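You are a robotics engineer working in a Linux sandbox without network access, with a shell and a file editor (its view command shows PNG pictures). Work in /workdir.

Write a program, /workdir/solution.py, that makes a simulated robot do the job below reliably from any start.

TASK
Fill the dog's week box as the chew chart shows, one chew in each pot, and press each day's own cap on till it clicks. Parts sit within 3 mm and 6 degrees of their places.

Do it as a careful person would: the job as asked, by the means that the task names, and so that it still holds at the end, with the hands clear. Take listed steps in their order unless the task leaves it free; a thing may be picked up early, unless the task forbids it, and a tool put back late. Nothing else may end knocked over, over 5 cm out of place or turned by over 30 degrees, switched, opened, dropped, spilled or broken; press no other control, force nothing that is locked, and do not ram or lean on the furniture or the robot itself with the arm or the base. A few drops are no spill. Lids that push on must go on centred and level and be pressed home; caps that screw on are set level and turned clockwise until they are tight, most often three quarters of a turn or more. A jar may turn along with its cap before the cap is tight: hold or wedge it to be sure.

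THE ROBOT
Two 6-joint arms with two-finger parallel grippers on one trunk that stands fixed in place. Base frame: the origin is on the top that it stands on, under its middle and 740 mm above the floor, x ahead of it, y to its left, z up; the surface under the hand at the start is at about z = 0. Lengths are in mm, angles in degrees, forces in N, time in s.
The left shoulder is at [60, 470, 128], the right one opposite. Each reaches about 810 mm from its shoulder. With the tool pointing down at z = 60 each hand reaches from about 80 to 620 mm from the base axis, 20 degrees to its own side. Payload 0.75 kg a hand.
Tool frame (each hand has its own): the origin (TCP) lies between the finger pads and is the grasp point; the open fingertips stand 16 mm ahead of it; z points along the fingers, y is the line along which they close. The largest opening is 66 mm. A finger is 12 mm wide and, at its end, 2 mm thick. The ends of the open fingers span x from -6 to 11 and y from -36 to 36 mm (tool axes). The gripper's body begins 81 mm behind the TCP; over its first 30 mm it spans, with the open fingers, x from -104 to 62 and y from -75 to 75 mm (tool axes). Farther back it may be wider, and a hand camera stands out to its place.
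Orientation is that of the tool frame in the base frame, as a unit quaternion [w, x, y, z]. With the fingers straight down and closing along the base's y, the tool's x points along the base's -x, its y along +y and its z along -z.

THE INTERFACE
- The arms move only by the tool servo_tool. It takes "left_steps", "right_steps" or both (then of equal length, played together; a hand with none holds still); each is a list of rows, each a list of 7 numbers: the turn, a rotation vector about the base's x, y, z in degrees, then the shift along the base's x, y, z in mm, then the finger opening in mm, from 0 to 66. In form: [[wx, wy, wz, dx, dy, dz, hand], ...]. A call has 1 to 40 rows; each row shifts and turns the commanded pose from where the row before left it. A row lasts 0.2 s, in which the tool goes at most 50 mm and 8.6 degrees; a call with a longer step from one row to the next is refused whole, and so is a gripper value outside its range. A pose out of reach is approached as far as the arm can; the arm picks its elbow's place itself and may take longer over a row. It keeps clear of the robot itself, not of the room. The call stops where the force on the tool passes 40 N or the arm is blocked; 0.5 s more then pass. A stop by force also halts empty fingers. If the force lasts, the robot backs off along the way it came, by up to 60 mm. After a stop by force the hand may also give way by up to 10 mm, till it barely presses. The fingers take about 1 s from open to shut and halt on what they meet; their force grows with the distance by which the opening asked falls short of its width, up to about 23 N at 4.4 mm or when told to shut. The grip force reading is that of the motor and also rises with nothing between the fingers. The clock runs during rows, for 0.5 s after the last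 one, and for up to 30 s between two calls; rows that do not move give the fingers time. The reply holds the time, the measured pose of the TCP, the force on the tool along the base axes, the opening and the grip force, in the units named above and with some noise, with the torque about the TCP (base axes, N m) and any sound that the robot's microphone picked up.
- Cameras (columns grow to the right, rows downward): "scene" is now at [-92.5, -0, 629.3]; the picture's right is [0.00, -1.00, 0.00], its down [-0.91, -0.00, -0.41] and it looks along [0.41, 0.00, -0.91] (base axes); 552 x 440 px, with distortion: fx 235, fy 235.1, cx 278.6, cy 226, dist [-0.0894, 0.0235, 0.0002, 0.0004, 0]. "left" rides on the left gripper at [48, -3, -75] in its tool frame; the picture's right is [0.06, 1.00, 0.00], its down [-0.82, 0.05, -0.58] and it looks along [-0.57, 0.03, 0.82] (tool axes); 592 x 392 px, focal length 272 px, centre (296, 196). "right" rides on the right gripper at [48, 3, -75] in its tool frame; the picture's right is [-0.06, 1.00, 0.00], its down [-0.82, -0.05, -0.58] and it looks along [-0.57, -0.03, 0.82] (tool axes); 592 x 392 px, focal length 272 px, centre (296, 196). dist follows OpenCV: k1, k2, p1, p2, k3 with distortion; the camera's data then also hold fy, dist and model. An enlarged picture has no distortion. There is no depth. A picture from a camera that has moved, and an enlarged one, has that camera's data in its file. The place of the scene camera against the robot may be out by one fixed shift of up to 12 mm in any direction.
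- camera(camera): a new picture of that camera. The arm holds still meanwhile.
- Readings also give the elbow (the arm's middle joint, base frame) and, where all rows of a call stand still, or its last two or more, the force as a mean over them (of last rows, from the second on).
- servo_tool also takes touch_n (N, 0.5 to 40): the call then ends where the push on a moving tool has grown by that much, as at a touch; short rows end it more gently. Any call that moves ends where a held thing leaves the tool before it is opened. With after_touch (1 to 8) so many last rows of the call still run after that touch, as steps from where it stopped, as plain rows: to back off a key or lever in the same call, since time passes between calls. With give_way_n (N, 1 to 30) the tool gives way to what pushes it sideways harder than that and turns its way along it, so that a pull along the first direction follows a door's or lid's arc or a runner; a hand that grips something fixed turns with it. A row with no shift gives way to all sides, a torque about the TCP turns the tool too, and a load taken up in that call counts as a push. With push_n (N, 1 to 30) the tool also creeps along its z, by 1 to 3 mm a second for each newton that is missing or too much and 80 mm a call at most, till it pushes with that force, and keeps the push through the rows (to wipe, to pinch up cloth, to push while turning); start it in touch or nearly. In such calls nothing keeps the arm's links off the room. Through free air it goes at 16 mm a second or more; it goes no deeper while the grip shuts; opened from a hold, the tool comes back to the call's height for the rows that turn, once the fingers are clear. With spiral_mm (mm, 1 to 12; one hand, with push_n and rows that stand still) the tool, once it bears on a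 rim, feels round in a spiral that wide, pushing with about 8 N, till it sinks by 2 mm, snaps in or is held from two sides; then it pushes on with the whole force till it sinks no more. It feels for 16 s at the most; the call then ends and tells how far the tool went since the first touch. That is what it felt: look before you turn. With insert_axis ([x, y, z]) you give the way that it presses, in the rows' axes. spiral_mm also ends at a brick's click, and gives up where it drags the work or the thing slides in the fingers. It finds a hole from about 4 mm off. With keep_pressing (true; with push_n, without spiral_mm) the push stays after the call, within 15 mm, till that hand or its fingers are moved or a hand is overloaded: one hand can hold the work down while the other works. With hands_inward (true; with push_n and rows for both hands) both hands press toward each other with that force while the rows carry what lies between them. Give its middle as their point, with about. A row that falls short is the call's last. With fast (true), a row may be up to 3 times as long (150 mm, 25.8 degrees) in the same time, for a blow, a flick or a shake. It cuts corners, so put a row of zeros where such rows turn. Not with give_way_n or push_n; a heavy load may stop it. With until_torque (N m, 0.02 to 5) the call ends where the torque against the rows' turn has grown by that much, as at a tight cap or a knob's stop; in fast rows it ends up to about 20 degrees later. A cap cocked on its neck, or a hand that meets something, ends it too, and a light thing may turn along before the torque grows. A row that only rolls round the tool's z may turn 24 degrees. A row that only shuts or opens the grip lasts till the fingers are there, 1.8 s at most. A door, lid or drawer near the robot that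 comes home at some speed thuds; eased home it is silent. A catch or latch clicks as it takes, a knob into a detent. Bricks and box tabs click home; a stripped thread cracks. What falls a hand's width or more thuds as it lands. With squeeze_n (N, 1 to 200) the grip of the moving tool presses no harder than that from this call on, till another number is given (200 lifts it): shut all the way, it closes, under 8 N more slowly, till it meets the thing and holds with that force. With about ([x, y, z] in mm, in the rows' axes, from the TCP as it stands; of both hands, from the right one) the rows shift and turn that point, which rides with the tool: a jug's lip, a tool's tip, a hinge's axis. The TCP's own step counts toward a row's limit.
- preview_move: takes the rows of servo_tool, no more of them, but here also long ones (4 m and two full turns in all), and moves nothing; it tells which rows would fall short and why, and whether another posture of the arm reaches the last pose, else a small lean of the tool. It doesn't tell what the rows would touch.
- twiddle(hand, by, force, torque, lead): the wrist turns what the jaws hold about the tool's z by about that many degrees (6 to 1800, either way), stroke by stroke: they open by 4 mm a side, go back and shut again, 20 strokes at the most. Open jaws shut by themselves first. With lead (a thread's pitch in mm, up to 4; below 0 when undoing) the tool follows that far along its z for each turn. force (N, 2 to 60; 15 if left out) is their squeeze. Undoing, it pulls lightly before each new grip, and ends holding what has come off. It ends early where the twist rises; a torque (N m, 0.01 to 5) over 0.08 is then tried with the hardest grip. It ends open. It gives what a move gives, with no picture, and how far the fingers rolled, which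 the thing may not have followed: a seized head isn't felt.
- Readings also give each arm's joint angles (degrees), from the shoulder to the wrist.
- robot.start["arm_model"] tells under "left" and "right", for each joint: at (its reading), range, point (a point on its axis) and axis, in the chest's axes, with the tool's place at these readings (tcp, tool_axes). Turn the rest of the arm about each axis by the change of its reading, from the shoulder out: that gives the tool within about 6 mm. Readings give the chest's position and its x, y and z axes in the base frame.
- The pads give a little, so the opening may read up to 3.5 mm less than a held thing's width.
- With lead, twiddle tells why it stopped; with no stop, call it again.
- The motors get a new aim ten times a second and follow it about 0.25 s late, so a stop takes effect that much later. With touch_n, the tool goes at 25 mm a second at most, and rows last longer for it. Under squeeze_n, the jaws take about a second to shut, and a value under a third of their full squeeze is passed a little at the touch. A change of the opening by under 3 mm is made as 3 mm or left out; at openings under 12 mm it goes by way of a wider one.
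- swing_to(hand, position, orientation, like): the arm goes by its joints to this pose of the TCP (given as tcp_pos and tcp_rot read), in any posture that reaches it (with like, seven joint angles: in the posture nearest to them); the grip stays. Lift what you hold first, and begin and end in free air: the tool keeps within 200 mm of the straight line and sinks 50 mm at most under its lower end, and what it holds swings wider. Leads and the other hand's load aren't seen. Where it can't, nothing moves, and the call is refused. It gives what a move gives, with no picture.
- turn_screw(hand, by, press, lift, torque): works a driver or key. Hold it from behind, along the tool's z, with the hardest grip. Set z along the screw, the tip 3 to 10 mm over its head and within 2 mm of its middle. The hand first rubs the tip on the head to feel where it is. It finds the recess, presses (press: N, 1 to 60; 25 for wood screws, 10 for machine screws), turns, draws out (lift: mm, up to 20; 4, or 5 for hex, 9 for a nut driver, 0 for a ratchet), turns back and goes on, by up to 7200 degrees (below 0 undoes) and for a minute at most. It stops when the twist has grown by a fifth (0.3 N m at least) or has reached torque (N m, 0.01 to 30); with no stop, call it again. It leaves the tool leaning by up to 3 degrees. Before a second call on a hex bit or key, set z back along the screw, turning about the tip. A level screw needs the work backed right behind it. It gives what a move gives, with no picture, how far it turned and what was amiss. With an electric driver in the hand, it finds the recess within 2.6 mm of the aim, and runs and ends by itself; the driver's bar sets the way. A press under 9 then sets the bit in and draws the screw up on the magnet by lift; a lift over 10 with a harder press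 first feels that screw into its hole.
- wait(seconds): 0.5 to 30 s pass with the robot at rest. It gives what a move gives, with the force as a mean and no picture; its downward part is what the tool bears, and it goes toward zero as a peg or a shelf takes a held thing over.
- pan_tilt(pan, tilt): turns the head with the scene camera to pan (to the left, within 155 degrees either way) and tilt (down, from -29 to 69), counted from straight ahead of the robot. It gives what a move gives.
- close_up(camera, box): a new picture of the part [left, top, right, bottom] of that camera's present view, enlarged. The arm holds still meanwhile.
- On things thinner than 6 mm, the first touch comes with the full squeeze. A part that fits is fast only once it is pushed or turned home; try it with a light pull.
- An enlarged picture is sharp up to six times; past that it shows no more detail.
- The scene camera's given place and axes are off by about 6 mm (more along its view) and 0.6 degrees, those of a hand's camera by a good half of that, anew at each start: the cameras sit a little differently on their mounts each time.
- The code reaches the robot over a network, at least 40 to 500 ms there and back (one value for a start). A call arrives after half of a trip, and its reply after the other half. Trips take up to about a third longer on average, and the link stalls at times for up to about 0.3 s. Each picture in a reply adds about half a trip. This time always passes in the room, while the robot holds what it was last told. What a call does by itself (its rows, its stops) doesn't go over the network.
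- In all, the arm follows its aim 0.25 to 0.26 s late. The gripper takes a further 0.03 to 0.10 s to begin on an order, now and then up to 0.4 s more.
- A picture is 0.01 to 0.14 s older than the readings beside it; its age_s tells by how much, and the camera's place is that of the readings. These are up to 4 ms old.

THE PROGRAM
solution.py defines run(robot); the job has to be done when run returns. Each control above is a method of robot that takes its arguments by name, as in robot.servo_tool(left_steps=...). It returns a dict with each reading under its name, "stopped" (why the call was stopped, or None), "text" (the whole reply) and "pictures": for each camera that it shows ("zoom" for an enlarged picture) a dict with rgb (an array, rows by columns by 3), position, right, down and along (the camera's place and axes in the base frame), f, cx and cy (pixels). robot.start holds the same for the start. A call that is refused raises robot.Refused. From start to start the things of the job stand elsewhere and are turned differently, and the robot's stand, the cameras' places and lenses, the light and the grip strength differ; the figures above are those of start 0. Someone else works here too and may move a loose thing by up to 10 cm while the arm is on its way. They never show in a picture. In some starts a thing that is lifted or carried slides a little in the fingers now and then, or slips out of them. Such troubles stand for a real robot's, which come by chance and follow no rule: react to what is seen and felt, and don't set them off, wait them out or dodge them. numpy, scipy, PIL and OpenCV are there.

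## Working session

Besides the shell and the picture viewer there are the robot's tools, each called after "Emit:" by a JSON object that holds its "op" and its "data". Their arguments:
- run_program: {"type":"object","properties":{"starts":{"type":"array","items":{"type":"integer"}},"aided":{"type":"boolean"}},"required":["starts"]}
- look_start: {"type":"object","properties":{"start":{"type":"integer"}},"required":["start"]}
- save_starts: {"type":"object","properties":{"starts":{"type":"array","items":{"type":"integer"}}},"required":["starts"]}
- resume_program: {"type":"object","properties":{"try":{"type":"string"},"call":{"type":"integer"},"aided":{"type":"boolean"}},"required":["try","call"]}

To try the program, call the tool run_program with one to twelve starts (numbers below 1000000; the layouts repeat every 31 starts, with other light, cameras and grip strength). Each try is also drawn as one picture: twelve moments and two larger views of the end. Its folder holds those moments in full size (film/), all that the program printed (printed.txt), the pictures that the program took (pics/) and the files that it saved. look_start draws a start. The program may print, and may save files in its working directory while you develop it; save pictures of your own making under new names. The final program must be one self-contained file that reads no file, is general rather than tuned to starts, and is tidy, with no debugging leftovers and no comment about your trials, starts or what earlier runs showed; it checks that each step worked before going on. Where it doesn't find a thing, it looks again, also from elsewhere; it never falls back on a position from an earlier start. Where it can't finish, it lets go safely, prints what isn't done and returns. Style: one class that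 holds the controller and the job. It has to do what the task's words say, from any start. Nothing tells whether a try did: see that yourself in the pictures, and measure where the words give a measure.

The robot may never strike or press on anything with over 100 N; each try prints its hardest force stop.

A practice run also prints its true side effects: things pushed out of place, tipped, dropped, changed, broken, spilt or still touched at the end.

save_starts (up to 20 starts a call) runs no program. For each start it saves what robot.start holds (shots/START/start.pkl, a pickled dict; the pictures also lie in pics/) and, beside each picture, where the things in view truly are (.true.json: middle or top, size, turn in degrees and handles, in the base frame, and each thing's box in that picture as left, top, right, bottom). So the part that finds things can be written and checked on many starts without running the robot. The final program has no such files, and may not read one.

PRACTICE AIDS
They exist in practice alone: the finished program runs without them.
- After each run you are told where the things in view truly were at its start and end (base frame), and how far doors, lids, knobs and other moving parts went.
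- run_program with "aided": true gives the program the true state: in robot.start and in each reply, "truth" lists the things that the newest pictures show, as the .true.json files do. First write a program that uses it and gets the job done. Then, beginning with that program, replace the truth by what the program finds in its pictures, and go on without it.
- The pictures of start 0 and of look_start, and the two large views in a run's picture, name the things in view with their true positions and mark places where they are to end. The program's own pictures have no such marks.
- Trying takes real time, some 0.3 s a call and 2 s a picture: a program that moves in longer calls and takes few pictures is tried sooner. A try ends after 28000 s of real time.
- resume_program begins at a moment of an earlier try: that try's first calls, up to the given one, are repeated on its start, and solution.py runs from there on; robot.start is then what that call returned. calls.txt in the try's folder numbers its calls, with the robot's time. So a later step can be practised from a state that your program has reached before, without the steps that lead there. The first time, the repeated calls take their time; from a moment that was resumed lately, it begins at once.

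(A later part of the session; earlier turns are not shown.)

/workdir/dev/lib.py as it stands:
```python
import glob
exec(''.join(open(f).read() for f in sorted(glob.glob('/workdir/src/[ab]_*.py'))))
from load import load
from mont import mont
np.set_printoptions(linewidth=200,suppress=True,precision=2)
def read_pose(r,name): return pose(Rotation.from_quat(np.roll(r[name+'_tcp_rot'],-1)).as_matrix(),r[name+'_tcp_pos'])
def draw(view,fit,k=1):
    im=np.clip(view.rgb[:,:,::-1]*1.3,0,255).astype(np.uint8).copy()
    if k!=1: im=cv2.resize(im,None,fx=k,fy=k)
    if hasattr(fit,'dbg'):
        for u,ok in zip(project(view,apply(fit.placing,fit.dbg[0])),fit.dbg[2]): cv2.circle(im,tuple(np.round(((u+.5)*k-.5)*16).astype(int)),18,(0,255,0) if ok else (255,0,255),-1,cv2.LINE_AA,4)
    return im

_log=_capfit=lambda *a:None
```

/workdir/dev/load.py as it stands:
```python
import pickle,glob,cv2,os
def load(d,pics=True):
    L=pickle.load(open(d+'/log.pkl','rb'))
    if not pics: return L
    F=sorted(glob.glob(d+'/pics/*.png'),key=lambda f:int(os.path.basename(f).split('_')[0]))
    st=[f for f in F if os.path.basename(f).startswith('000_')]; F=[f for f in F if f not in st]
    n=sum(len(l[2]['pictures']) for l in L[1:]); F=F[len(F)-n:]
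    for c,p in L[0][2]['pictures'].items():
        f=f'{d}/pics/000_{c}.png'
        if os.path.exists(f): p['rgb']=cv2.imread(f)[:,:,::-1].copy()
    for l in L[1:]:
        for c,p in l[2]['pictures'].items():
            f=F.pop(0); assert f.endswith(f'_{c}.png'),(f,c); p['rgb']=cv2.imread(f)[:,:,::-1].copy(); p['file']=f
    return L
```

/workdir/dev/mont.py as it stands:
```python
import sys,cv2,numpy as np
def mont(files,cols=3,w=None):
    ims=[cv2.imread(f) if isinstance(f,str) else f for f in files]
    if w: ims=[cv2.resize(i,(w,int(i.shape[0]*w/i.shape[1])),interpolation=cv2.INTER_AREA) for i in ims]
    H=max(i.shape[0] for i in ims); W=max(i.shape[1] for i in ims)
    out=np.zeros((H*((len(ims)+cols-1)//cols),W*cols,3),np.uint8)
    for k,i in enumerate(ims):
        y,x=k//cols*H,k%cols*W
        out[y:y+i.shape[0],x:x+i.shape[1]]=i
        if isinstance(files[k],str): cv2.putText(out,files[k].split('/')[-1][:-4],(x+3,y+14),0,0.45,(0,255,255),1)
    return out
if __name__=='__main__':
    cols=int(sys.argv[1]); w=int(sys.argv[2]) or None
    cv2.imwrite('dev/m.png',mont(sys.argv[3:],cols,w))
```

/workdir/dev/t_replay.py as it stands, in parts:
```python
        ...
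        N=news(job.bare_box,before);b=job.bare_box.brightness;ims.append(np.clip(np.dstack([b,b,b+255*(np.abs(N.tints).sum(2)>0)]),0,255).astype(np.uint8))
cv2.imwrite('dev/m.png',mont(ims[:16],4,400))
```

Emit:
{"op": "run_program", "data": {"starts": [25,27,28,32,37,41,45,49], "aided": true}}

```text
start 25: the program ran to its end; ended at 1614 s after 969 calls; force stops 0; side effects: none; picture: runs/016_start25/film.png
truly, at the start (base frame, mm): week box middle [336.0, -32.0, 18.0], turned -91.0 degrees; flea chew middle [154.0, 171.0, 12.0], turned -93.0 degrees; joint chew middle [189.0, 140.0, 12.0], turned -68.0 degrees; skin chew middle [155.0, 226.0, 12.0], turned -43.0 degrees; joint chew middle [191.0, 196.0, 12.0], turned -18.0 degrees; joint chew middle [225.0, 116.0, 12.0], turned 7.0 degrees; skin chew middle [149.0, 116.0, 12.0], turned 32.0 degrees; joint chew middle [232.0, 216.0, 12.0], turned 57.0 degrees; sunday cap middle [259.0, -504.0, 8.0], turned -134.0 degrees; monday cap middle [236.0, -272.0, 8.0], turned 170.0 degrees; tuesday cap middle [181.0, -33.0, 8.0], turned -149.0 degrees; wednesday cap middle [377.0, -396.0, 8.0], turned 126.0 degrees; thursday cap middle [243.0, -138.0, 8.0], turned -108.0 degrees; friday cap middle [372.0, -276.0, 8.0], turned 32.0 degrees; saturday cap middle [80.0, -89.0, 8.0], turned -39.0 degrees; chew chart middle [559.0, 45.0, 133.0], turned -107.0 degrees
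truly, at the end (base frame, mm): week box middle [336.0, -34.0, 18.0], turned -92.0 degrees; joint chew middle [343.0, -173.0, 22.0], turned -84.0 degrees; sunday cap middle [352.0, 103.0, 36.0], turned -14.0 degrees; monday cap middle [350.0, 57.0, 36.0], turned -115.0 degrees; tuesday cap middle [349.0, 11.0, 36.0], turned -135.0 degrees; wednesday cap middle [348.0, -35.0, 36.0], turned 170.0 degrees; thursday cap middle [346.0, -81.0, 36.0], turned -27.0 degrees; friday cap middle [345.0, -126.0, 36.0], turned 104.0 degrees; saturday cap middle [218.0, -60.0, 8.0], turned -103.0 degrees
Trying again: the week box is not where it was.
[test drop] skin chew 0
Trying again: the skin chew has left the fingers.
[test drop] joint chew 3
Trying again: the joint chew has left the fingers.
[test drop] flea chew 1
Trying again: the flea chew has left the fingers.
Trying again: the flea chew has left the fingers.
Trying again: the flea chew has left the fingers.
[test drop] saturday cap 0
Trying again: the saturday cap has left the fingers.
[test drop] saturday cap 2
Trying again: the saturday cap has left the fingers.
Trying again: the saturday cap does not go over its pot.
Trying again: the saturday cap does not go over its pot.
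Trying again: the saturday cap does not go over its pot.
Trying again: the saturday cap does not go over its pot.
Not done: saturday's cap.

start 27: the program ran to its end; ended at 1540 s after 744 calls; force stops 0; side effects: none; picture: runs/016_start27/film.png
truly, at the start (base frame, mm): week box middle [321.0, -81.0, 18.0], turned -84.0 degrees; flea chew middle [179.0, 264.0, 12.0], turned -124.0 degrees; joint chew middle [194.0, 220.0, 12.0], turned -99.0 degrees; skin chew middle [208.0, 310.0, 12.0], turned -74.0 degrees; joint chew middle [225.0, 267.0, 12.0], turned -49.0 degrees; joint chew middle [213.0, 181.0, 12.0], turned -24.0 degrees; skin chew middle [147.0, 219.0, 12.0], turned 1.0 degrees; joint chew middle [269.0, 263.0, 12.0], turned 26.0 degrees; sunday cap middle [272.0, -333.0, 8.0], turned 173.0 degrees; monday cap middle [172.0, -119.0, 8.0], turned 141.0 degrees; tuesday cap middle [170.0, -312.0, 8.0], turned 82.0 degrees; wednesday cap middle [488.0, -344.0, 8.0], turned -58.0 degrees; thursday cap middle [443.0, -258.0, 8.0], turned -49.0 degrees; friday cap middle [82.0, -150.0, 8.0], turned -126.0 degrees; saturday cap middle [447.0, -512.0, 8.0], turned 165.0 degrees; chew dish middle [209.0, 244.0, 6.0], turned -124.0 degrees
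truly, at the end (base frame, mm): week box middle [320.0, -82.0, 18.0], turned -84.0 degrees; flea chew middle [318.0, 58.0, 22.0], turned -113.0 degrees; sunday cap middle [282.0, 55.0, 33.0], turned -124.0 degrees; monday cap middle [323.0, 11.0, 36.0], turned 122.0 degrees; tuesday cap middle [327.0, -35.0, 36.0], turned 88.0 degrees; wednesday cap middle [332.0, -80.0, 36.0], turned 8.0 degrees; thursday cap middle [336.0, -126.0, 36.0], turned -14.0 degrees; friday cap middle [341.0, -172.0, 36.0], turned -123.0 degrees; saturday cap middle [345.0, -218.0, 36.0], turned -129.0 degrees; chew dish middle [209.0, 244.0, 6.0], turned -124.0 degrees
Trying again: the skin chew is not where it was.
[test drop] friday cap 4
[test drop] wednesday cap 2
Trying again: the wednesday cap has left the fingers.
[test drop] monday cap 2
Trying again: the monday cap has left the fingers.
The monday cap lies askew and is put on anew.
Trying again: the monday cap sits askew in the fingers.
[test drop] sunday cap 3
Trying again: the sunday cap has left the fingers.
The sunday cap lies askew and is put on anew.
Trying again: the sunday cap sits askew in the fingers.
[test drop] sunday cap 1
Trying again: the sunday cap has left the fingers.
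Trying again: no hand can take the sunday cap to its pot.
Trying again: no hand can take the sunday cap to its pot.
Trying again: no hand can take the sunday cap to its pot.
Not done: sunday's cap.

start 28: the program ran to its end; ended at 721 s after 477 calls; force stops 0; side effects: none; picture: runs/016_start28/film.png
truly, at the start (base frame, mm): week box middle [330.0, -23.0, 18.0], turned -89.0 degrees; flea chew middle [185.0, 303.0, 12.0], turned -116.0 degrees; joint chew middle [205.0, 261.0, 12.0], turned -91.0 degrees; skin chew middle [207.0, 353.0, 12.0], turned -66.0 degrees; joint chew middle [229.0, 312.0, 12.0], turned -41.0 degrees; joint chew middle [228.0, 225.0, 12.0], turned -16.0 degrees; skin chew middle [158.0, 255.0, 12.0], turned 9.0 degrees; joint chew middle [274.0, 314.0, 12.0], turned 34.0 degrees; sunday cap middle [204.0, 53.0, 8.0], turned 102.0 degrees; monday cap middle [430.0, -451.0, 8.0], turned 161.0 degrees; tuesday cap middle [330.0, -295.0, 8.0], turned 161.0 degrees; wednesday cap middle [75.0, -298.0, 8.0], turned 110.0 degrees; thursday cap middle [232.0, -215.0, 8.0], turned 9.0 degrees; friday cap middle [457.0, -210.0, 8.0], turned 63.0 degrees; saturday cap middle [59.0, -159.0, 8.0], turned -133.0 degrees; chew dish middle [217.0, 287.0, 6.0], turned -116.0 degrees
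truly, at the end (base frame, mm): week box middle [329.0, -24.0, 18.0], turned -90.0 degrees; flea chew middle [185.0, 303.0, 12.0], turned -116.0 degrees; skin chew middle [207.0, 353.0, 12.0], turned -66.0 degrees; joint chew middle [229.0, 312.0, 12.0], turned -41.0 degrees; joint chew middle [228.0, 225.0, 12.0], turned -16.0 degrees; skin chew middle [158.0, 255.0, 12.0], turned 9.0 degrees; joint chew middle [274.0, 314.0, 12.0], turned 34.0 degrees; sunday cap middle [204.0, 53.0, 8.0], turned 102.0 degrees; monday cap middle [430.0, -451.0, 8.0], turned 161.0 degrees; tuesday cap middle [330.0, -295.0, 8.0], turned 161.0 degrees; wednesday cap middle [75.0, -298.0, 8.0], turned 110.0 degrees; thursday cap middle [232.0, -215.0, 8.0], turned 9.0 degrees; friday cap middle [457.0, -210.0, 8.0], turned 63.0 degrees; saturday cap middle [342.0, -161.0, 36.0], turned -179.0 degrees; chew dish middle [217.0, 287.0, 6.0], turned -116.0 degrees
Trying again: the skin chew is not where it was.
Trying again: the skin chew is not where it was.
Trying again: the joint chew is not where it was.
Trying again: the joint chew is not where it was.
Trying again: the joint chew is not where it was.
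Trying again: the joint chew is not where it was.
Trying again: the skin chew is not where it was.
Trying again: the skin chew is not where it was.
Trying again: the joint chew is not where it was.
Trying again: the joint chew is not where it was.
Trying again: the flea chew is not where it was.
Trying again: the flea chew is not where it was.
Trying again: the skin chew is not where it was.
Trying again: the skin chew is not where it was.
Trying again: the joint chew is not where it was.
Trying again: the joint chew is not where it was.
Trying again: the joint chew is not where it was.
Trying again: the joint chew is not where it was.
Trying again: the skin chew is not where it was.
Trying again: the skin chew is not where it was.
Trying again: the joint chew is not where it was.
Trying again: the joint chew is not where it was.
Trying again: the flea chew is not where it was.
Trying again: the flea chew is not where it was.
Trying again: the skin chew is not where it was.
Trying again: the skin chew is not where it was.
Trying again: the joint chew is not where it was.
Trying again: the joint chew is not where it was.
Trying again: the joint chew is not where it was.
Trying again: the joint chew is not where it was.
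Trying again: the skin chew is not where it was.
Trying again: the skin chew is not where it was.
Trying again: the joint chew is not where it was.
Trying again: the joint chew is not where it was.
Trying again: the flea chew is not where it was.
Trying again: the flea chew is not where it was.
Not done: sunday's chew and cap, monday's chew and cap, tuesday's chew and cap, wednesday's chew and cap, thursday's chew and cap, friday's chew and cap.

start 32: the program ran to its end; ended at 1934 s after 1024 calls; force stops 2, the hardest at 40 N; side effects: none; picture: runs/016_start32/film.png
truly, at the start (base frame, mm): week box middle [301.0, -7.0, 18.0], turned -93.0 degrees; flea chew middle [89.0, 237.0, 12.0], turned -107.0 degrees; joint chew middle [116.0, 200.0, 12.0], turned -82.0 degrees; skin chew middle [103.0, 291.0, 12.0], turned -57.0 degrees; joint chew middle [131.0, 254.0, 12.0], turned -32.0 degrees; joint chew middle [145.0, 168.0, 12.0], turned -7.0 degrees; skin chew middle [71.0, 185.0, 12.0], turned 18.0 degrees; joint chew middle [175.0, 264.0, 12.0], turned 43.0 degrees; sunday cap middle [98.0, -340.0, 8.0], turned -133.0 degrees; monday cap middle [95.0, -137.0, 8.0], turned 105.0 degrees; tuesday cap middle [105.0, 44.0, 8.0], turned 155.0 degrees; wednesday cap middle [340.0, -311.0, 8.0], turned -152.0 degrees; thursday cap middle [199.0, -98.0, 8.0], turned 116.0 degrees; friday cap middle [74.0, -249.0, 8.0], turned 59.0 degrees; saturday cap middle [410.0, -430.0, 8.0], turned -110.0 degrees; chew chart middle [475.0, 81.0, 133.0], turned -90.0 degrees
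truly, at the end (base frame, mm): 
[test drop] skin chew 4
Trying again: the skin chew has left the fingers.
[test drop] saturday cap 0
Trying again: the saturday cap has left the fingers.
[test drop] saturday cap 2
Trying again: the saturday cap has left the fingers.
[test drop] thursday cap 3
Trying again: the thursday cap has left the fingers.
[test drop] wednesday cap 2
Trying again: the wednesday cap has left the fingers.
The wednesday cap lies askew and is put on anew.
Trying again: the fingers missed the wednesday cap.
Trying again: the week box is not where it was.
The wednesday cap lies askew and is put on anew.
Trying again: the wednesday cap does not click.
Trying again: the wednesday cap does not click.
The wednesday cap lies askew and is put on anew.
The wednesday cap lies askew and is put on anew.
The wednesday cap lies askew and is put on anew.
The wednesday cap lies askew and is put on anew.
The wednesday cap lies askew and is put on anew.
The wednesday cap lies askew and is put on anew.
Trying again: the wednesday cap sits askew in the fingers.
Not done: wednesday's cap.

start 37: the program ran to its end; ended at 1171 s after 658 calls; force stops 0; side effects: wb saturday on the floor; picture: runs/016_start37/film.png
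truly, at the start (base frame, mm): week box middle [273.0, 35.0, 18.0], turned -90.0 degrees; flea chew middle [237.0, 364.0, 12.0], turned -87.0 degrees; joint chew middle [275.0, 338.0, 12.0], turned -62.0 degrees; skin chew middle [232.0, 419.0, 12.0], turned -37.0 degrees; joint chew middle [271.0, 394.0, 12.0], turned -12.0 degrees; joint chew middle [313.0, 318.0, 12.0], turned 13.0 degrees; skin chew middle [237.0, 309.0, 12.0], turned 38.0 degrees; joint chew middle [309.0, 418.0, 12.0], turned 63.0 degrees; sunday cap middle [381.0, -234.0, 8.0], turned 7.0 degrees; monday cap middle [94.0, -20.0, 8.0], turned -112.0 degrees; tuesday cap middle [387.0, -331.0, 8.0], turned -13.0 degrees; wednesday cap middle [222.0, -205.0, 8.0], turned -154.0 degrees; thursday cap middle [161.0, 114.0, 8.0], turned 157.0 degrees; friday cap middle [376.0, 40.0, 8.0], turned 3.0 degrees; saturday cap middle [137.0, -217.0, 8.0], turned -29.0 degrees; chew dish middle [272.0, 366.0, 6.0], turned -87.0 degrees
truly, at the end (base frame, mm): week box middle [275.0, 32.0, 18.0], turned -90.0 degrees; joint chew middle [271.0, 397.0, 13.0], turned 37.0 degrees; joint chew middle [287.0, -104.0, 22.0], turned -41.0 degrees; sunday cap middle [286.0, 170.0, 36.0], turned 66.0 degrees; monday cap middle [286.0, 124.0, 36.0], turned -174.0 degrees; tuesday cap middle [286.0, 78.0, 36.0], turned -25.0 degrees; wednesday cap middle [222.0, -205.0, 8.0], turned -154.0 degrees; thursday cap middle [287.0, -14.0, 36.0], turned 173.0 degrees; friday cap middle [287.0, -60.0, 36.0], turned -42.0 degrees; chew dish middle [272.0, 367.0, 6.0], turned -87.0 degrees
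Trying again: the joint chew is not where it was.
Trying again: the joint chew is not where it was.
Trying again: the joint chew is not where it was.
Trying again: the joint chew is not where it was.
Trying again: the joint chew is not where it was.
Trying again: the joint chew is not where it was.
[test drop] saturday cap 2
Trying again: the saturday cap has left the fingers.
The saturday cap lies askew and is put on anew.
[test drop] saturday cap 1
Trying again: the saturday cap has left the fingers.
[test drop] sunday cap 2
[test drop] sunday cap 2
Trying again: the sunday cap has left the fingers.
Trying again: no loose saturday cap is to be seen.
Trying again: no loose saturday cap is to be seen.
Trying again: no loose saturday cap is to be seen.
Trying again: no loose saturday cap is to be seen.
Not done: wednesday's chew and cap, saturday's cap.

start 41: the program ran to its end; ended at 1052 s after 597 calls; force stops 0; side effects: none; picture: runs/016_start41/film.png
truly, at the start (base frame, mm): week box middle [411.0, -59.0, 18.0], turned -89.0 degrees; flea chew middle [166.0, 137.0, 12.0], turned -83.0 degrees; joint chew middle [206.0, 114.0, 12.0], turned -58.0 degrees; skin chew middle [158.0, 192.0, 12.0], turned -33.0 degrees; joint chew middle [199.0, 169.0, 12.0], turned -8.0 degrees; joint chew middle [246.0, 96.0, 12.0], turned 17.0 degrees; skin chew middle [171.0, 82.0, 12.0], turned 42.0 degrees; joint chew middle [235.0, 195.0, 12.0], turned 67.0 degrees; sunday cap middle [47.0, -116.0, 8.0], turned -67.0 degrees; monday cap middle [163.0, -307.0, 8.0], turned 157.0 degrees; tuesday cap middle [254.0, -82.0, 8.0], turned 99.0 degrees; wednesday cap middle [504.0, -319.0, 8.0], turned 93.0 degrees; thursday cap middle [357.0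, -432.0, 8.0], turned 114.0 degrees; friday cap middle [321.0, -100.0, 8.0], turned -14.0 degrees; saturday cap middle [317.0, -218.0, 8.0], turned -72.0 degrees; chew dish middle [202.0, 141.0, 6.0], turned -83.0 degrees
truly, at the end (base frame, mm): week box middle [408.0, -61.0, 18.0], turned -90.0 degrees; joint chew middle [262.0, 121.0, 13.0], turned -81.0 degrees; sunday cap middle [421.0, 76.0, 36.0], turned 10.0 degrees; monday cap middle [163.0, -307.0, 8.0], turned 157.0 degrees; tuesday cap middle [420.0, -16.0, 36.0], turned 102.0 degrees; wednesday cap middle [420.0, -62.0, 36.0], turned 138.0 degrees; thursday cap middle [420.0, -108.0, 36.0], turned 175.0 degrees; friday cap middle [420.0, -154.0, 36.0], turned 15.0 degrees; saturday cap middle [419.0, -200.0, 36.0], turned -43.0 degrees
Trying again: the joint chew is not where it was.
[test drop] joint chew 1
Trying again: the joint chew has left the fingers.
Trying again: the joint chew is not where it was.
Trying again: the joint chew is not where it was.
Trying again: the joint chew is not where it was.
Trying again: the joint chew is not where it was.
Trying again: the joint chew is not where it was.
Not done: monday's chew and cap.

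start 45: the program ran to its end; ended at 1239 s after 670 calls; force stops 0; side effects: none; picture: runs/016_start45/film.png
truly, at the start (base frame, mm): week box middle [328.0, -33.0, 18.0], turned -93.0 degrees; flea chew middle [205.0, 302.0, 12.0], turned -118.0 degrees; joint chew middle [224.0, 260.0, 12.0], turned -93.0 degrees; skin chew middle [229.0, 352.0, 12.0], turned -68.0 degrees; joint chew middle [250.0, 310.0, 12.0], turned -43.0 degrees; joint chew middle [246.0, 223.0, 12.0], turned -18.0 degrees; skin chew middle [177.0, 255.0, 12.0], turned 7.0 degrees; joint chew middle [295.0, 311.0, 12.0], turned 32.0 degrees; sunday cap middle [461.0, 0.0, 8.0], turned 170.0 degrees; monday cap middle [248.0, -414.0, 8.0], turned 59.0 degrees; tuesday cap middle [329.0, -371.0, 8.0], turned 160.0 degrees; wednesday cap middle [402.0, -324.0, 8.0], turned 46.0 degrees; thursday cap middle [163.0, -22.0, 8.0], turned -75.0 degrees; friday cap middle [459.0, -138.0, 8.0], turned 28.0 degrees; saturday cap middle [301.0, -267.0, 8.0], turned -131.0 degrees; chew dish middle [237.0, 285.0, 6.0], turned -118.0 degrees
truly, at the end (base frame, mm): week box middle [327.0, -32.0, 18.0], turned -93.0 degrees; sunday cap middle [346.0, 106.0, 36.0], turned 152.0 degrees; monday cap middle [344.0, 60.0, 36.0], turned -167.0 degrees; tuesday cap middle [341.0, 14.0, 36.0], turned -159.0 degrees; wednesday cap middle [339.0, -32.0, 36.0], turned 89.0 degrees; thursday cap middle [337.0, -78.0, 36.0], turned 11.0 degrees; friday cap middle [334.0, -124.0, 36.0], turned 25.0 degrees; saturday cap middle [332.0, -170.0, 36.0], turned -121.0 degrees; chew dish middle [237.0, 285.0, 6.0], turned -118.0 degrees
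Trying again: the joint chew is not where it was.
[test drop] joint chew 2
Trying again: the joint chew has left the fingers.
[test drop] skin chew 0
Trying again: the skin chew has left the fingers.
[test drop] saturday cap 2
Trying again: the saturday cap has left the fingers.
[test drop] thursday cap 1
Trying again: the thursday cap has left the fingers.
The week box is filled and closed.

start 49: the program ran to its end; ended at 1411 s after 745 calls; force stops 0; side effects: none; picture: runs/016_start49/film.png
truly, at the start (base frame, mm): week box middle [301.0, 60.0, 18.0], turned -83.0 degrees; flea chew middle [241.0, 381.0, 12.0], turned -77.0 degrees; joint chew middle [284.0, 363.0, 12.0], turned -52.0 degrees; skin chew middle [227.0, 435.0, 12.0], turned -27.0 degrees; joint chew middle [270.0, 417.0, 12.0], turned -2.0 degrees; joint chew middle [325.0, 350.0, 12.0], turned 23.0 degrees; skin chew middle [252.0, 327.0, 12.0], turned 48.0 degrees; joint chew middle [303.0, 447.0, 12.0], turned 73.0 degrees; sunday cap middle [324.0, -173.0, 8.0], turned -122.0 degrees; monday cap middle [522.0, -326.0, 8.0], turned 54.0 degrees; tuesday cap middle [85.0, -231.0, 8.0], turned -145.0 degrees; wednesday cap middle [328.0, -374.0, 8.0], turned -99.0 degrees; thursday cap middle [530.0, -198.0, 8.0], turned 76.0 degrees; friday cap middle [412.0, -216.0, 8.0], turned 44.0 degrees; saturday cap middle [306.0, -275.0, 8.0], turned -40.0 degrees; chew dish middle [276.0, 390.0, 6.0], turned -77.0 degrees
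truly, at the end (base frame, mm): week box middle [300.0, 62.0, 18.0], turned -83.0 degrees; sunday cap middle [294.0, 201.0, 36.0], turned -70.0 degrees; monday cap middle [300.0, 155.0, 36.0], turned 138.0 degrees; tuesday cap middle [306.0, 109.0, 36.0], turned -137.0 degrees; wednesday cap middle [312.0, 64.0, 36.0], turned 8.0 degrees; thursday cap middle [318.0, 18.0, 36.0], turned -172.0 degrees; friday cap middle [324.0, -27.0, 36.0], turned 83.0 degrees; saturday cap middle [330.0, -73.0, 36.0], turned -31.0 degrees; chew dish middle [276.0, 390.0, 6.0], turned -77.0 degrees
[test drop] joint chew 1
Trying again: the joint chew has left the fingers.
[test drop] flea chew 1
Trying again: the flea chew has left the fingers.
[test drop] flea chew 0
Trying again: the flea chew has left the fingers.
[test drop] saturday cap 1
Trying again: the saturday cap has left the fingers.
[test drop] tuesday cap 3
The week box is filled and closed.
```

```bash
cd /workdir; cat > dev/fm.py <<'E'
# fm.py run:call[:k] ... : whole k-th fit overlays (last fit at or before the call)
import sys,glob,cv2
sys.path.insert(0,'dev');from mont import mont
ims=[]
for a in sys.argv[1:]:
    r,n,*k=a.split(':');F=sorted(glob.glob(f'runs/{r}/fit_*.jpg'));m=max(int(f.split('fit_')[1][:4]) for f in F if int(f.split('fit_')[1][:4])<=int(n))
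    im=cv2.imread([f for f in F if f'fit_{m:04d}_' in f][int(k[0]) if k else -1]);cv2.putText(im,r[9:],(4,40),0,.6,(0,255,255),2);ims.append(im)
cv2.imwrite('dev/m.png',mont(ims,min(4,len(ims)),460))
E
for s in 28 37 41; do grep -E "TROUBLE" runs/016_start$s/dev.txt | head -3 | cut -c1-60; done; grep -v -E "route|scene fit" runs/016_start28/dev.txt | sed -n 2,60p | cut -c1-130 | grep -v "fit wood" | awk 'NR>14' | head -30;  grep -v -E "route|scene fit" runs/016_start37/dev.txt | grep -B8 -m1 TROUBLE | cut -c1-130
```

```text
[71] TROUBLE the skin chew is not where it was
[81] TROUBLE the skin chew is not where it was
[91] TROUBLE the joint chew is not where it was
[121] TROUBLE the joint chew is not where it was
[131] TROUBLE the joint chew is not where it was
[248] TROUBLE the joint chew is not where it was
[111] TROUBLE the joint chew is not where it was
[209] TROUBLE the joint chew has left the fingers
[221] TROUBLE the joint chew is not where it was
[50] fit joint 1.0
[52] fit joint 1.0
[52] line_up [-1.58 -1.24]
[54] fit joint 1.0
[54] line_up [ 0.17 -0.19]
[56] fit joint 0.96
[56] line_up [ 1.19 -0.01]
[57] at release [-0.25 -2.73 27.33]
[69] SURVEY box [322.74 -14.71] -90.1 pots ------j filled [6] capped [] loose sun(197,62) mon(419,-439) tue(320,-285) wed(66,-287)
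[69] plan 5 skin chew 2.3 left [153.37 267.53  17.5    0.26   0.35] [ 333.87 -106.73   42.5    -1.05    0.35] True
[71] fit skin 0.0
[71] TROUBLE the skin chew is not where it was
[79] SURVEY box [322.71 -14.7 ] -90.11 pots ------j filled [6] capped [] loose sun(197,62) mon(419,-439) tue(320,-284) wed(66,-287
[79] plan 5 skin chew 2.3 left [153.11 266.99  17.5    0.26   0.35] [ 333.84 -106.72   42.5    -1.05    0.35] True
[81] fit skin 0.0
[81] TROUBLE the skin chew is not where it was
[89] SURVEY box [322.72 -14.7 ] -90.1 pots ------j filled [6] capped [] loose sun(197,62) mon(419,-439) tue(320,-285) wed(66,-287)
[89] plan 4 joint chew 0.71 left [225.06 237.44  17.5   -0.52   0.17] [333.94 -60.72  42.5   -1.05   0.17] True
[91] fit joint 0.06
[91] TROUBLE the joint chew is not where it was
[99] SURVEY box [322.74 -14.71] -90.11 pots ------j filled [6] capped [] loose sun(197,62) mon(419,-439) tue(320,-285) wed(66,-287
[99] plan 4 joint chew 0.71 left [225.06 237.44  17.5   -0.52   0.17] [333.95 -60.73  42.5   -1.05   0.17] True
[101] fit joint 0.06
[101] TROUBLE the joint chew is not where it was
[109] SURVEY box [322.72 -14.7 ] -90.11 pots ------j filled [6] capped [] loose sun(197,62) mon(419,-439) tue(320,-284) wed(66,-28
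[109] plan 3 joint chew 0.18 left [224.97 237.1   17.5   -1.05   0.  ] [334.02 -14.72  42.5   -1.05   0.  ] True
[111] fit joint 0.0
[111] TROUBLE the joint chew is not where it was
[119] SURVEY box [322.74 -14.7 ] -90.1 pots ------j filled [6] capped [] loose sun(197,62) mon(419,-439) tue(320,-284) wed(66,-287
[119] plan 3 joint chew 0.18 left [224.97 237.1   17.5   -1.05   0.  ] [334.04 -14.73  42.5   -1.05   0.  ] True
[104] fit joint 0.83
[104] fit wood 0.92
[104] line_up [-0.7   0.49]
[107] at release [-1.52 -0.53 26.72]
[111] fit wood 0.93
[119] SURVEY box [278.27  23.97] -89.41 pots ----jsj filled [4, 5, 6] capped [] loose sun(376,-237) mon(95,-28) tue(382,-334) wed(
[119] plan 3 joint chew 0.07 left [272.87 326.11  17.5   -0.79   0.  ] [289.57  24.09  42.5   -1.04   0.  ] True
[121] fit joint 0.17
[121] TROUBLE the joint chew is not where it was
```

```bash
cd /workdir && grep -v -E "route|scene fit" runs/016_start28/dev.txt | sed -n 2,16p | cut -c1-130; python3 dev/fm.py 016_start28:18 016_start28:22 016_start28:30 016_start28:71 016_start28:91 016_start37:121 016_start37:131 016_start41:111
```

```text
[11] plan 6 joint chew 3.08 left [225.27 237.59  17.5   -1.05   0.  ] [140.   -20.    13.5   -1.57   0.  ] False
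[13] fit joint 1.0
[15] fit joint 1.0
[17] fit joint 1.0
[18] line_up [ 0.44 -0.27]
[19] at grip [-0.5   0.53  0.85]
[23] fit joint 1.0
[37] SURVEY box [323.56 -14.69] -89.73 pots ------- filled [] capped [] loose sun(197,62) mon(419,-439) tue(320,-284) wed(66,-287)
[37] plan 6 joint chew 0.15 right [114.41   7.78  13.5    1.57   0.  ] [ 335.51 -152.63   42.5     1.05    0.  ] True
[39] fit joint 1.0
[41] fit joint 1.0
[43] fit joint 1.0
[44] line_up [ 0.1  -0.07]
[46] at grip [ 1.2  -0.24  0.64]
[50] fit joint 1.0
```

View /workdir/dev/m.png

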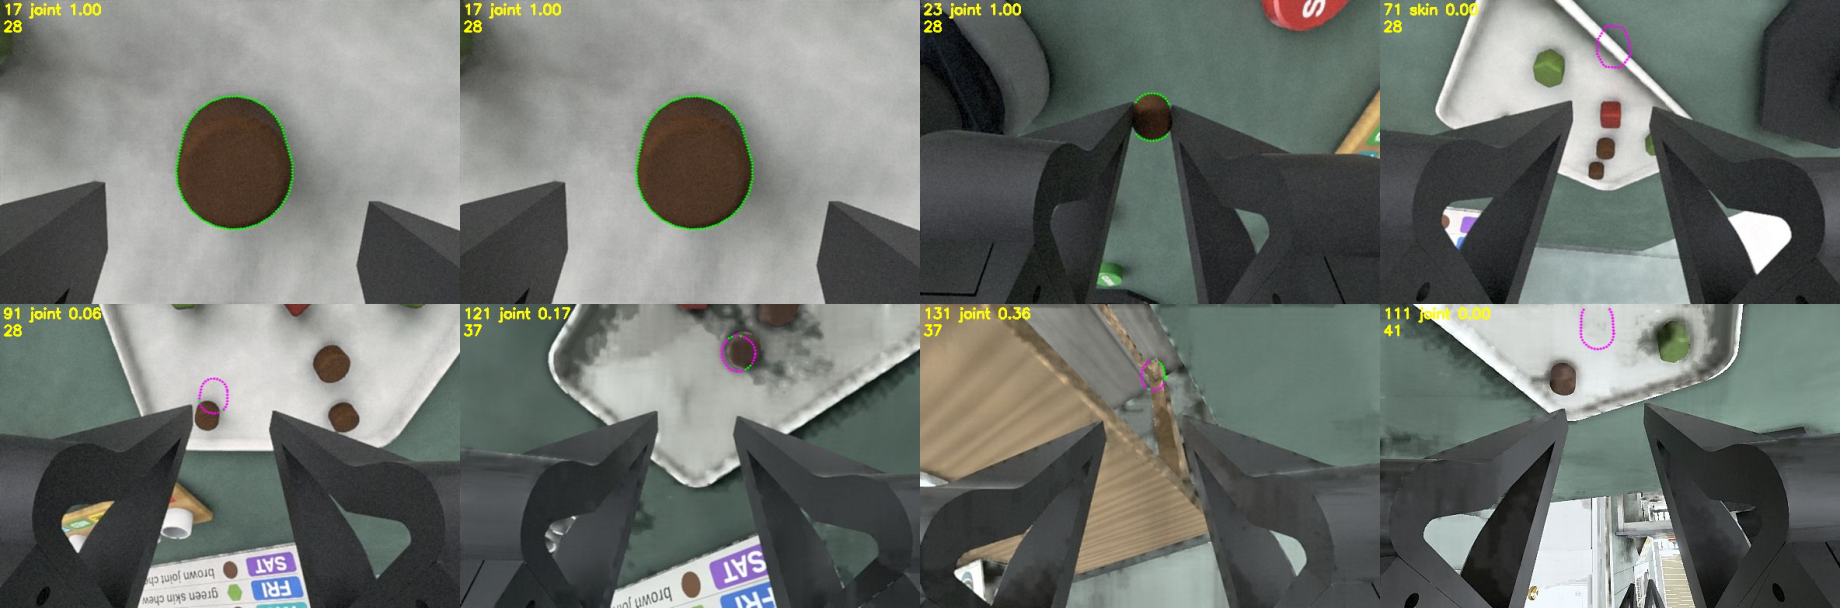

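```bash
cd /workdir && cat > dev/hist.py <<'E'
# hist.py run key first last : when the truth of things with this name changes
import sys
from lib import *
L=load(sys.argv[1],False);seen=[];a,b=int(sys.argv[3]),int(sys.argv[4])
for n,l in enumerate(L[:b+1]):
    for t in l[2].get('truth',[]):
        if sys.argv[2] in t['name']:
            k=(*t['centre'],t['tilt'])
            if not any(np.abs(np.subtract(k,s)).max()<3 for s in seen):
                seen.append(k)
                if n>=a: print(n,t['name'][:3],*map(int,t['centre']),'t%d'%t['tilt'],end='; ')
print()
E
python3 dev/hist.py runs/016_start37 joint 1 260; python3 dev/hist.py runs/016_start41 joint 1 260; grep -E "plan|TROUBLE|DROP" runs/016_start37/dev.txt | cut -c1-75 | sed -n 1,8p;  grep -E "plan|TROUBLE|DROP" runs/016_start41/dev.txt | cut -c1-75 | sed -n 4,14p; grep -E "TROUBLE|DROP|STOPPED" runs/016_start25/dev.txt | cut -c1-175 | sed -n 1,14p; python3 dev/hist.py runs/016_start25 flea 1 500
```

```text
22 joi 312 419 65 t1; 23 joi 298 -99 67 t1; 25 joi 286 -103 57 t2; 27 joi 287 -103 53 t1; 28 joi 286 -103 50 t1; 33 joi 284 -100 41 t1; 36 joi 283 -100 22 t0; 90 joi 314 317 67 t1; 91 joi 289 -9 69 t1; 93 joi 288 -12 56 t3; 95 joi 285 -12 58 t2; 97 joi 285 -11 52 t2; 98 joi 286 -10 47 t2; 105 joi 285 -10 41 t2; 107 joi 284 -8 35 t2; 108 joi 284 -9 22 t0; 109 joi 288 -103 22 t0; 120 joi 277 369 12 t0; 181 joi 273 393 13 t13; 182 joi 272 396 13 t90; 185 joi 277 366 12 t0; 186 joi 278 365 65 t1; 187 joi 287 129 64 t1; 189 joi 290 124 54 t3; 193 joi 287 125 51 t2; 197 joi 287 126 40 t1; 200 joi 285 125 22 t0; 
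22 joi 248 103 65 t5; 23 joi 431 -202 64 t1; 25 joi 427 -196 55 t1; 29 joi 424 -198 46 t1; 34 joi 423 -197 36 t2; 35 joi 421 -199 22 t0; 90 joi 208 120 60 t4; 91 joi 416 -112 62 t1; 93 joi 420 -107 52 t1; 95 joi 420 -107 49 t1; 97 joi 419 -108 38 t0; 98 joi 419 -108 22 t0; 110 joi 203 98 12 t0; 128 joi 206 105 62 t5; 129 joi 418 -62 66 t0; 131 joi 422 -59 54 t2; 135 joi 419 -63 49 t1; 139 joi 422 -60 51 t2; 141 joi 420 -63 40 t1; 142 joi 418 -64 37 t1; 143 joi 419 -64 22 t0; 206 joi 237 198 12 t0; 207 joi 238 195 66 t0; 208 joi 262 121 13 t90; 
[11] plan 6 joint chew 2.57 left [306.11 404.26  17.5    0.52   0.35] [ 287
[47] plan 5 skin chew 0.84 left [235.12 297.63  17.5    0.     0.17] [287.1
[81] plan 4 joint chew 0.2 left [310.35 305.98  17.5   -0.52   0.  ] [287.1
[119] plan 3 joint chew 0.07 left [272.87 326.11  17.5   -0.79   0.  ] [289
[121] TROUBLE the joint chew is not where it was
[129] plan 3 joint chew 0.45 right [ 364.79 -621.04   13.5    -0.52    0.17
[131] TROUBLE the joint chew is not where it was
[138] plan 2 skin chew 0.25 left [229.95 406.2   17.5   -0.52   0.  ] [289.
[109] plan 3 joint chew 3.65 right [199.76 155.39  17.5    1.31   0.52] [42
[111] TROUBLE the joint chew is not where it was
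[119] plan 3 joint chew 1.12 right [204.34  83.69  17.5    1.31   0.17] [42
[154] plan 2 skin chew 2.05 left [158.33 177.81  17.5   -2.09   0.35] [420.
[198] plan 1 joint chew 0.73 left [236.14 182.35  17.5   -0.79   0.17] [420
[207] DROP joint chew call 1 row 4 of 20
[209] TROUBLE the joint chew has left the fingers
[219] plan 1 joint chew 0.66 left [263.13 107.57  17.5   -1.05   0.17] [420
[221] TROUBLE the joint chew is not where it was
[229] plan 0 flea chew 0.32 left [167.23 123.8   17.5   -1.31   0.  ] [420.
[266] plan 1 joint chew 0.67 left [263.13 107.57  17.5   -1.05   0.17] [420
[26] TROUBLE the week box is not where it was
[182] DROP skin chew call 0 row 1 of 11
[183] TROUBLE the skin chew has left the fingers
[242] DROP joint chew call 3 row 0 of 7
[244] TROUBLE the joint chew has left the fingers
[276] DROP flea chew call 1 row 6 of 17
[278] TROUBLE the flea chew has left the fingers
[298] TROUBLE the flea chew has left the fingers
[318] TROUBLE the flea chew has left the fingers
[371] DROP saturday cap call 0 row 1 of 11
[372] TROUBLE the saturday cap has left the fingers
[394] DROP saturday cap call 2 row 1 of 9
[396] TROUBLE the saturday cap has left the fingers
[772] TROUBLE the saturday cap does not go over its pot
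276 fle 155 169 66 t1; 277 fle 244 129 12 t90; 298 fle 254 128 12 t90; 318 fle 260 127 12 t90; 340 fle 261 127 60 t90; 341 fle 347 101 59 t91; 343 fle 354 103 54 t93; 348 fle 352 104 51 t93; 350 fle 352 106 39 t91; 351 fle 350 104 22 t90; 
```

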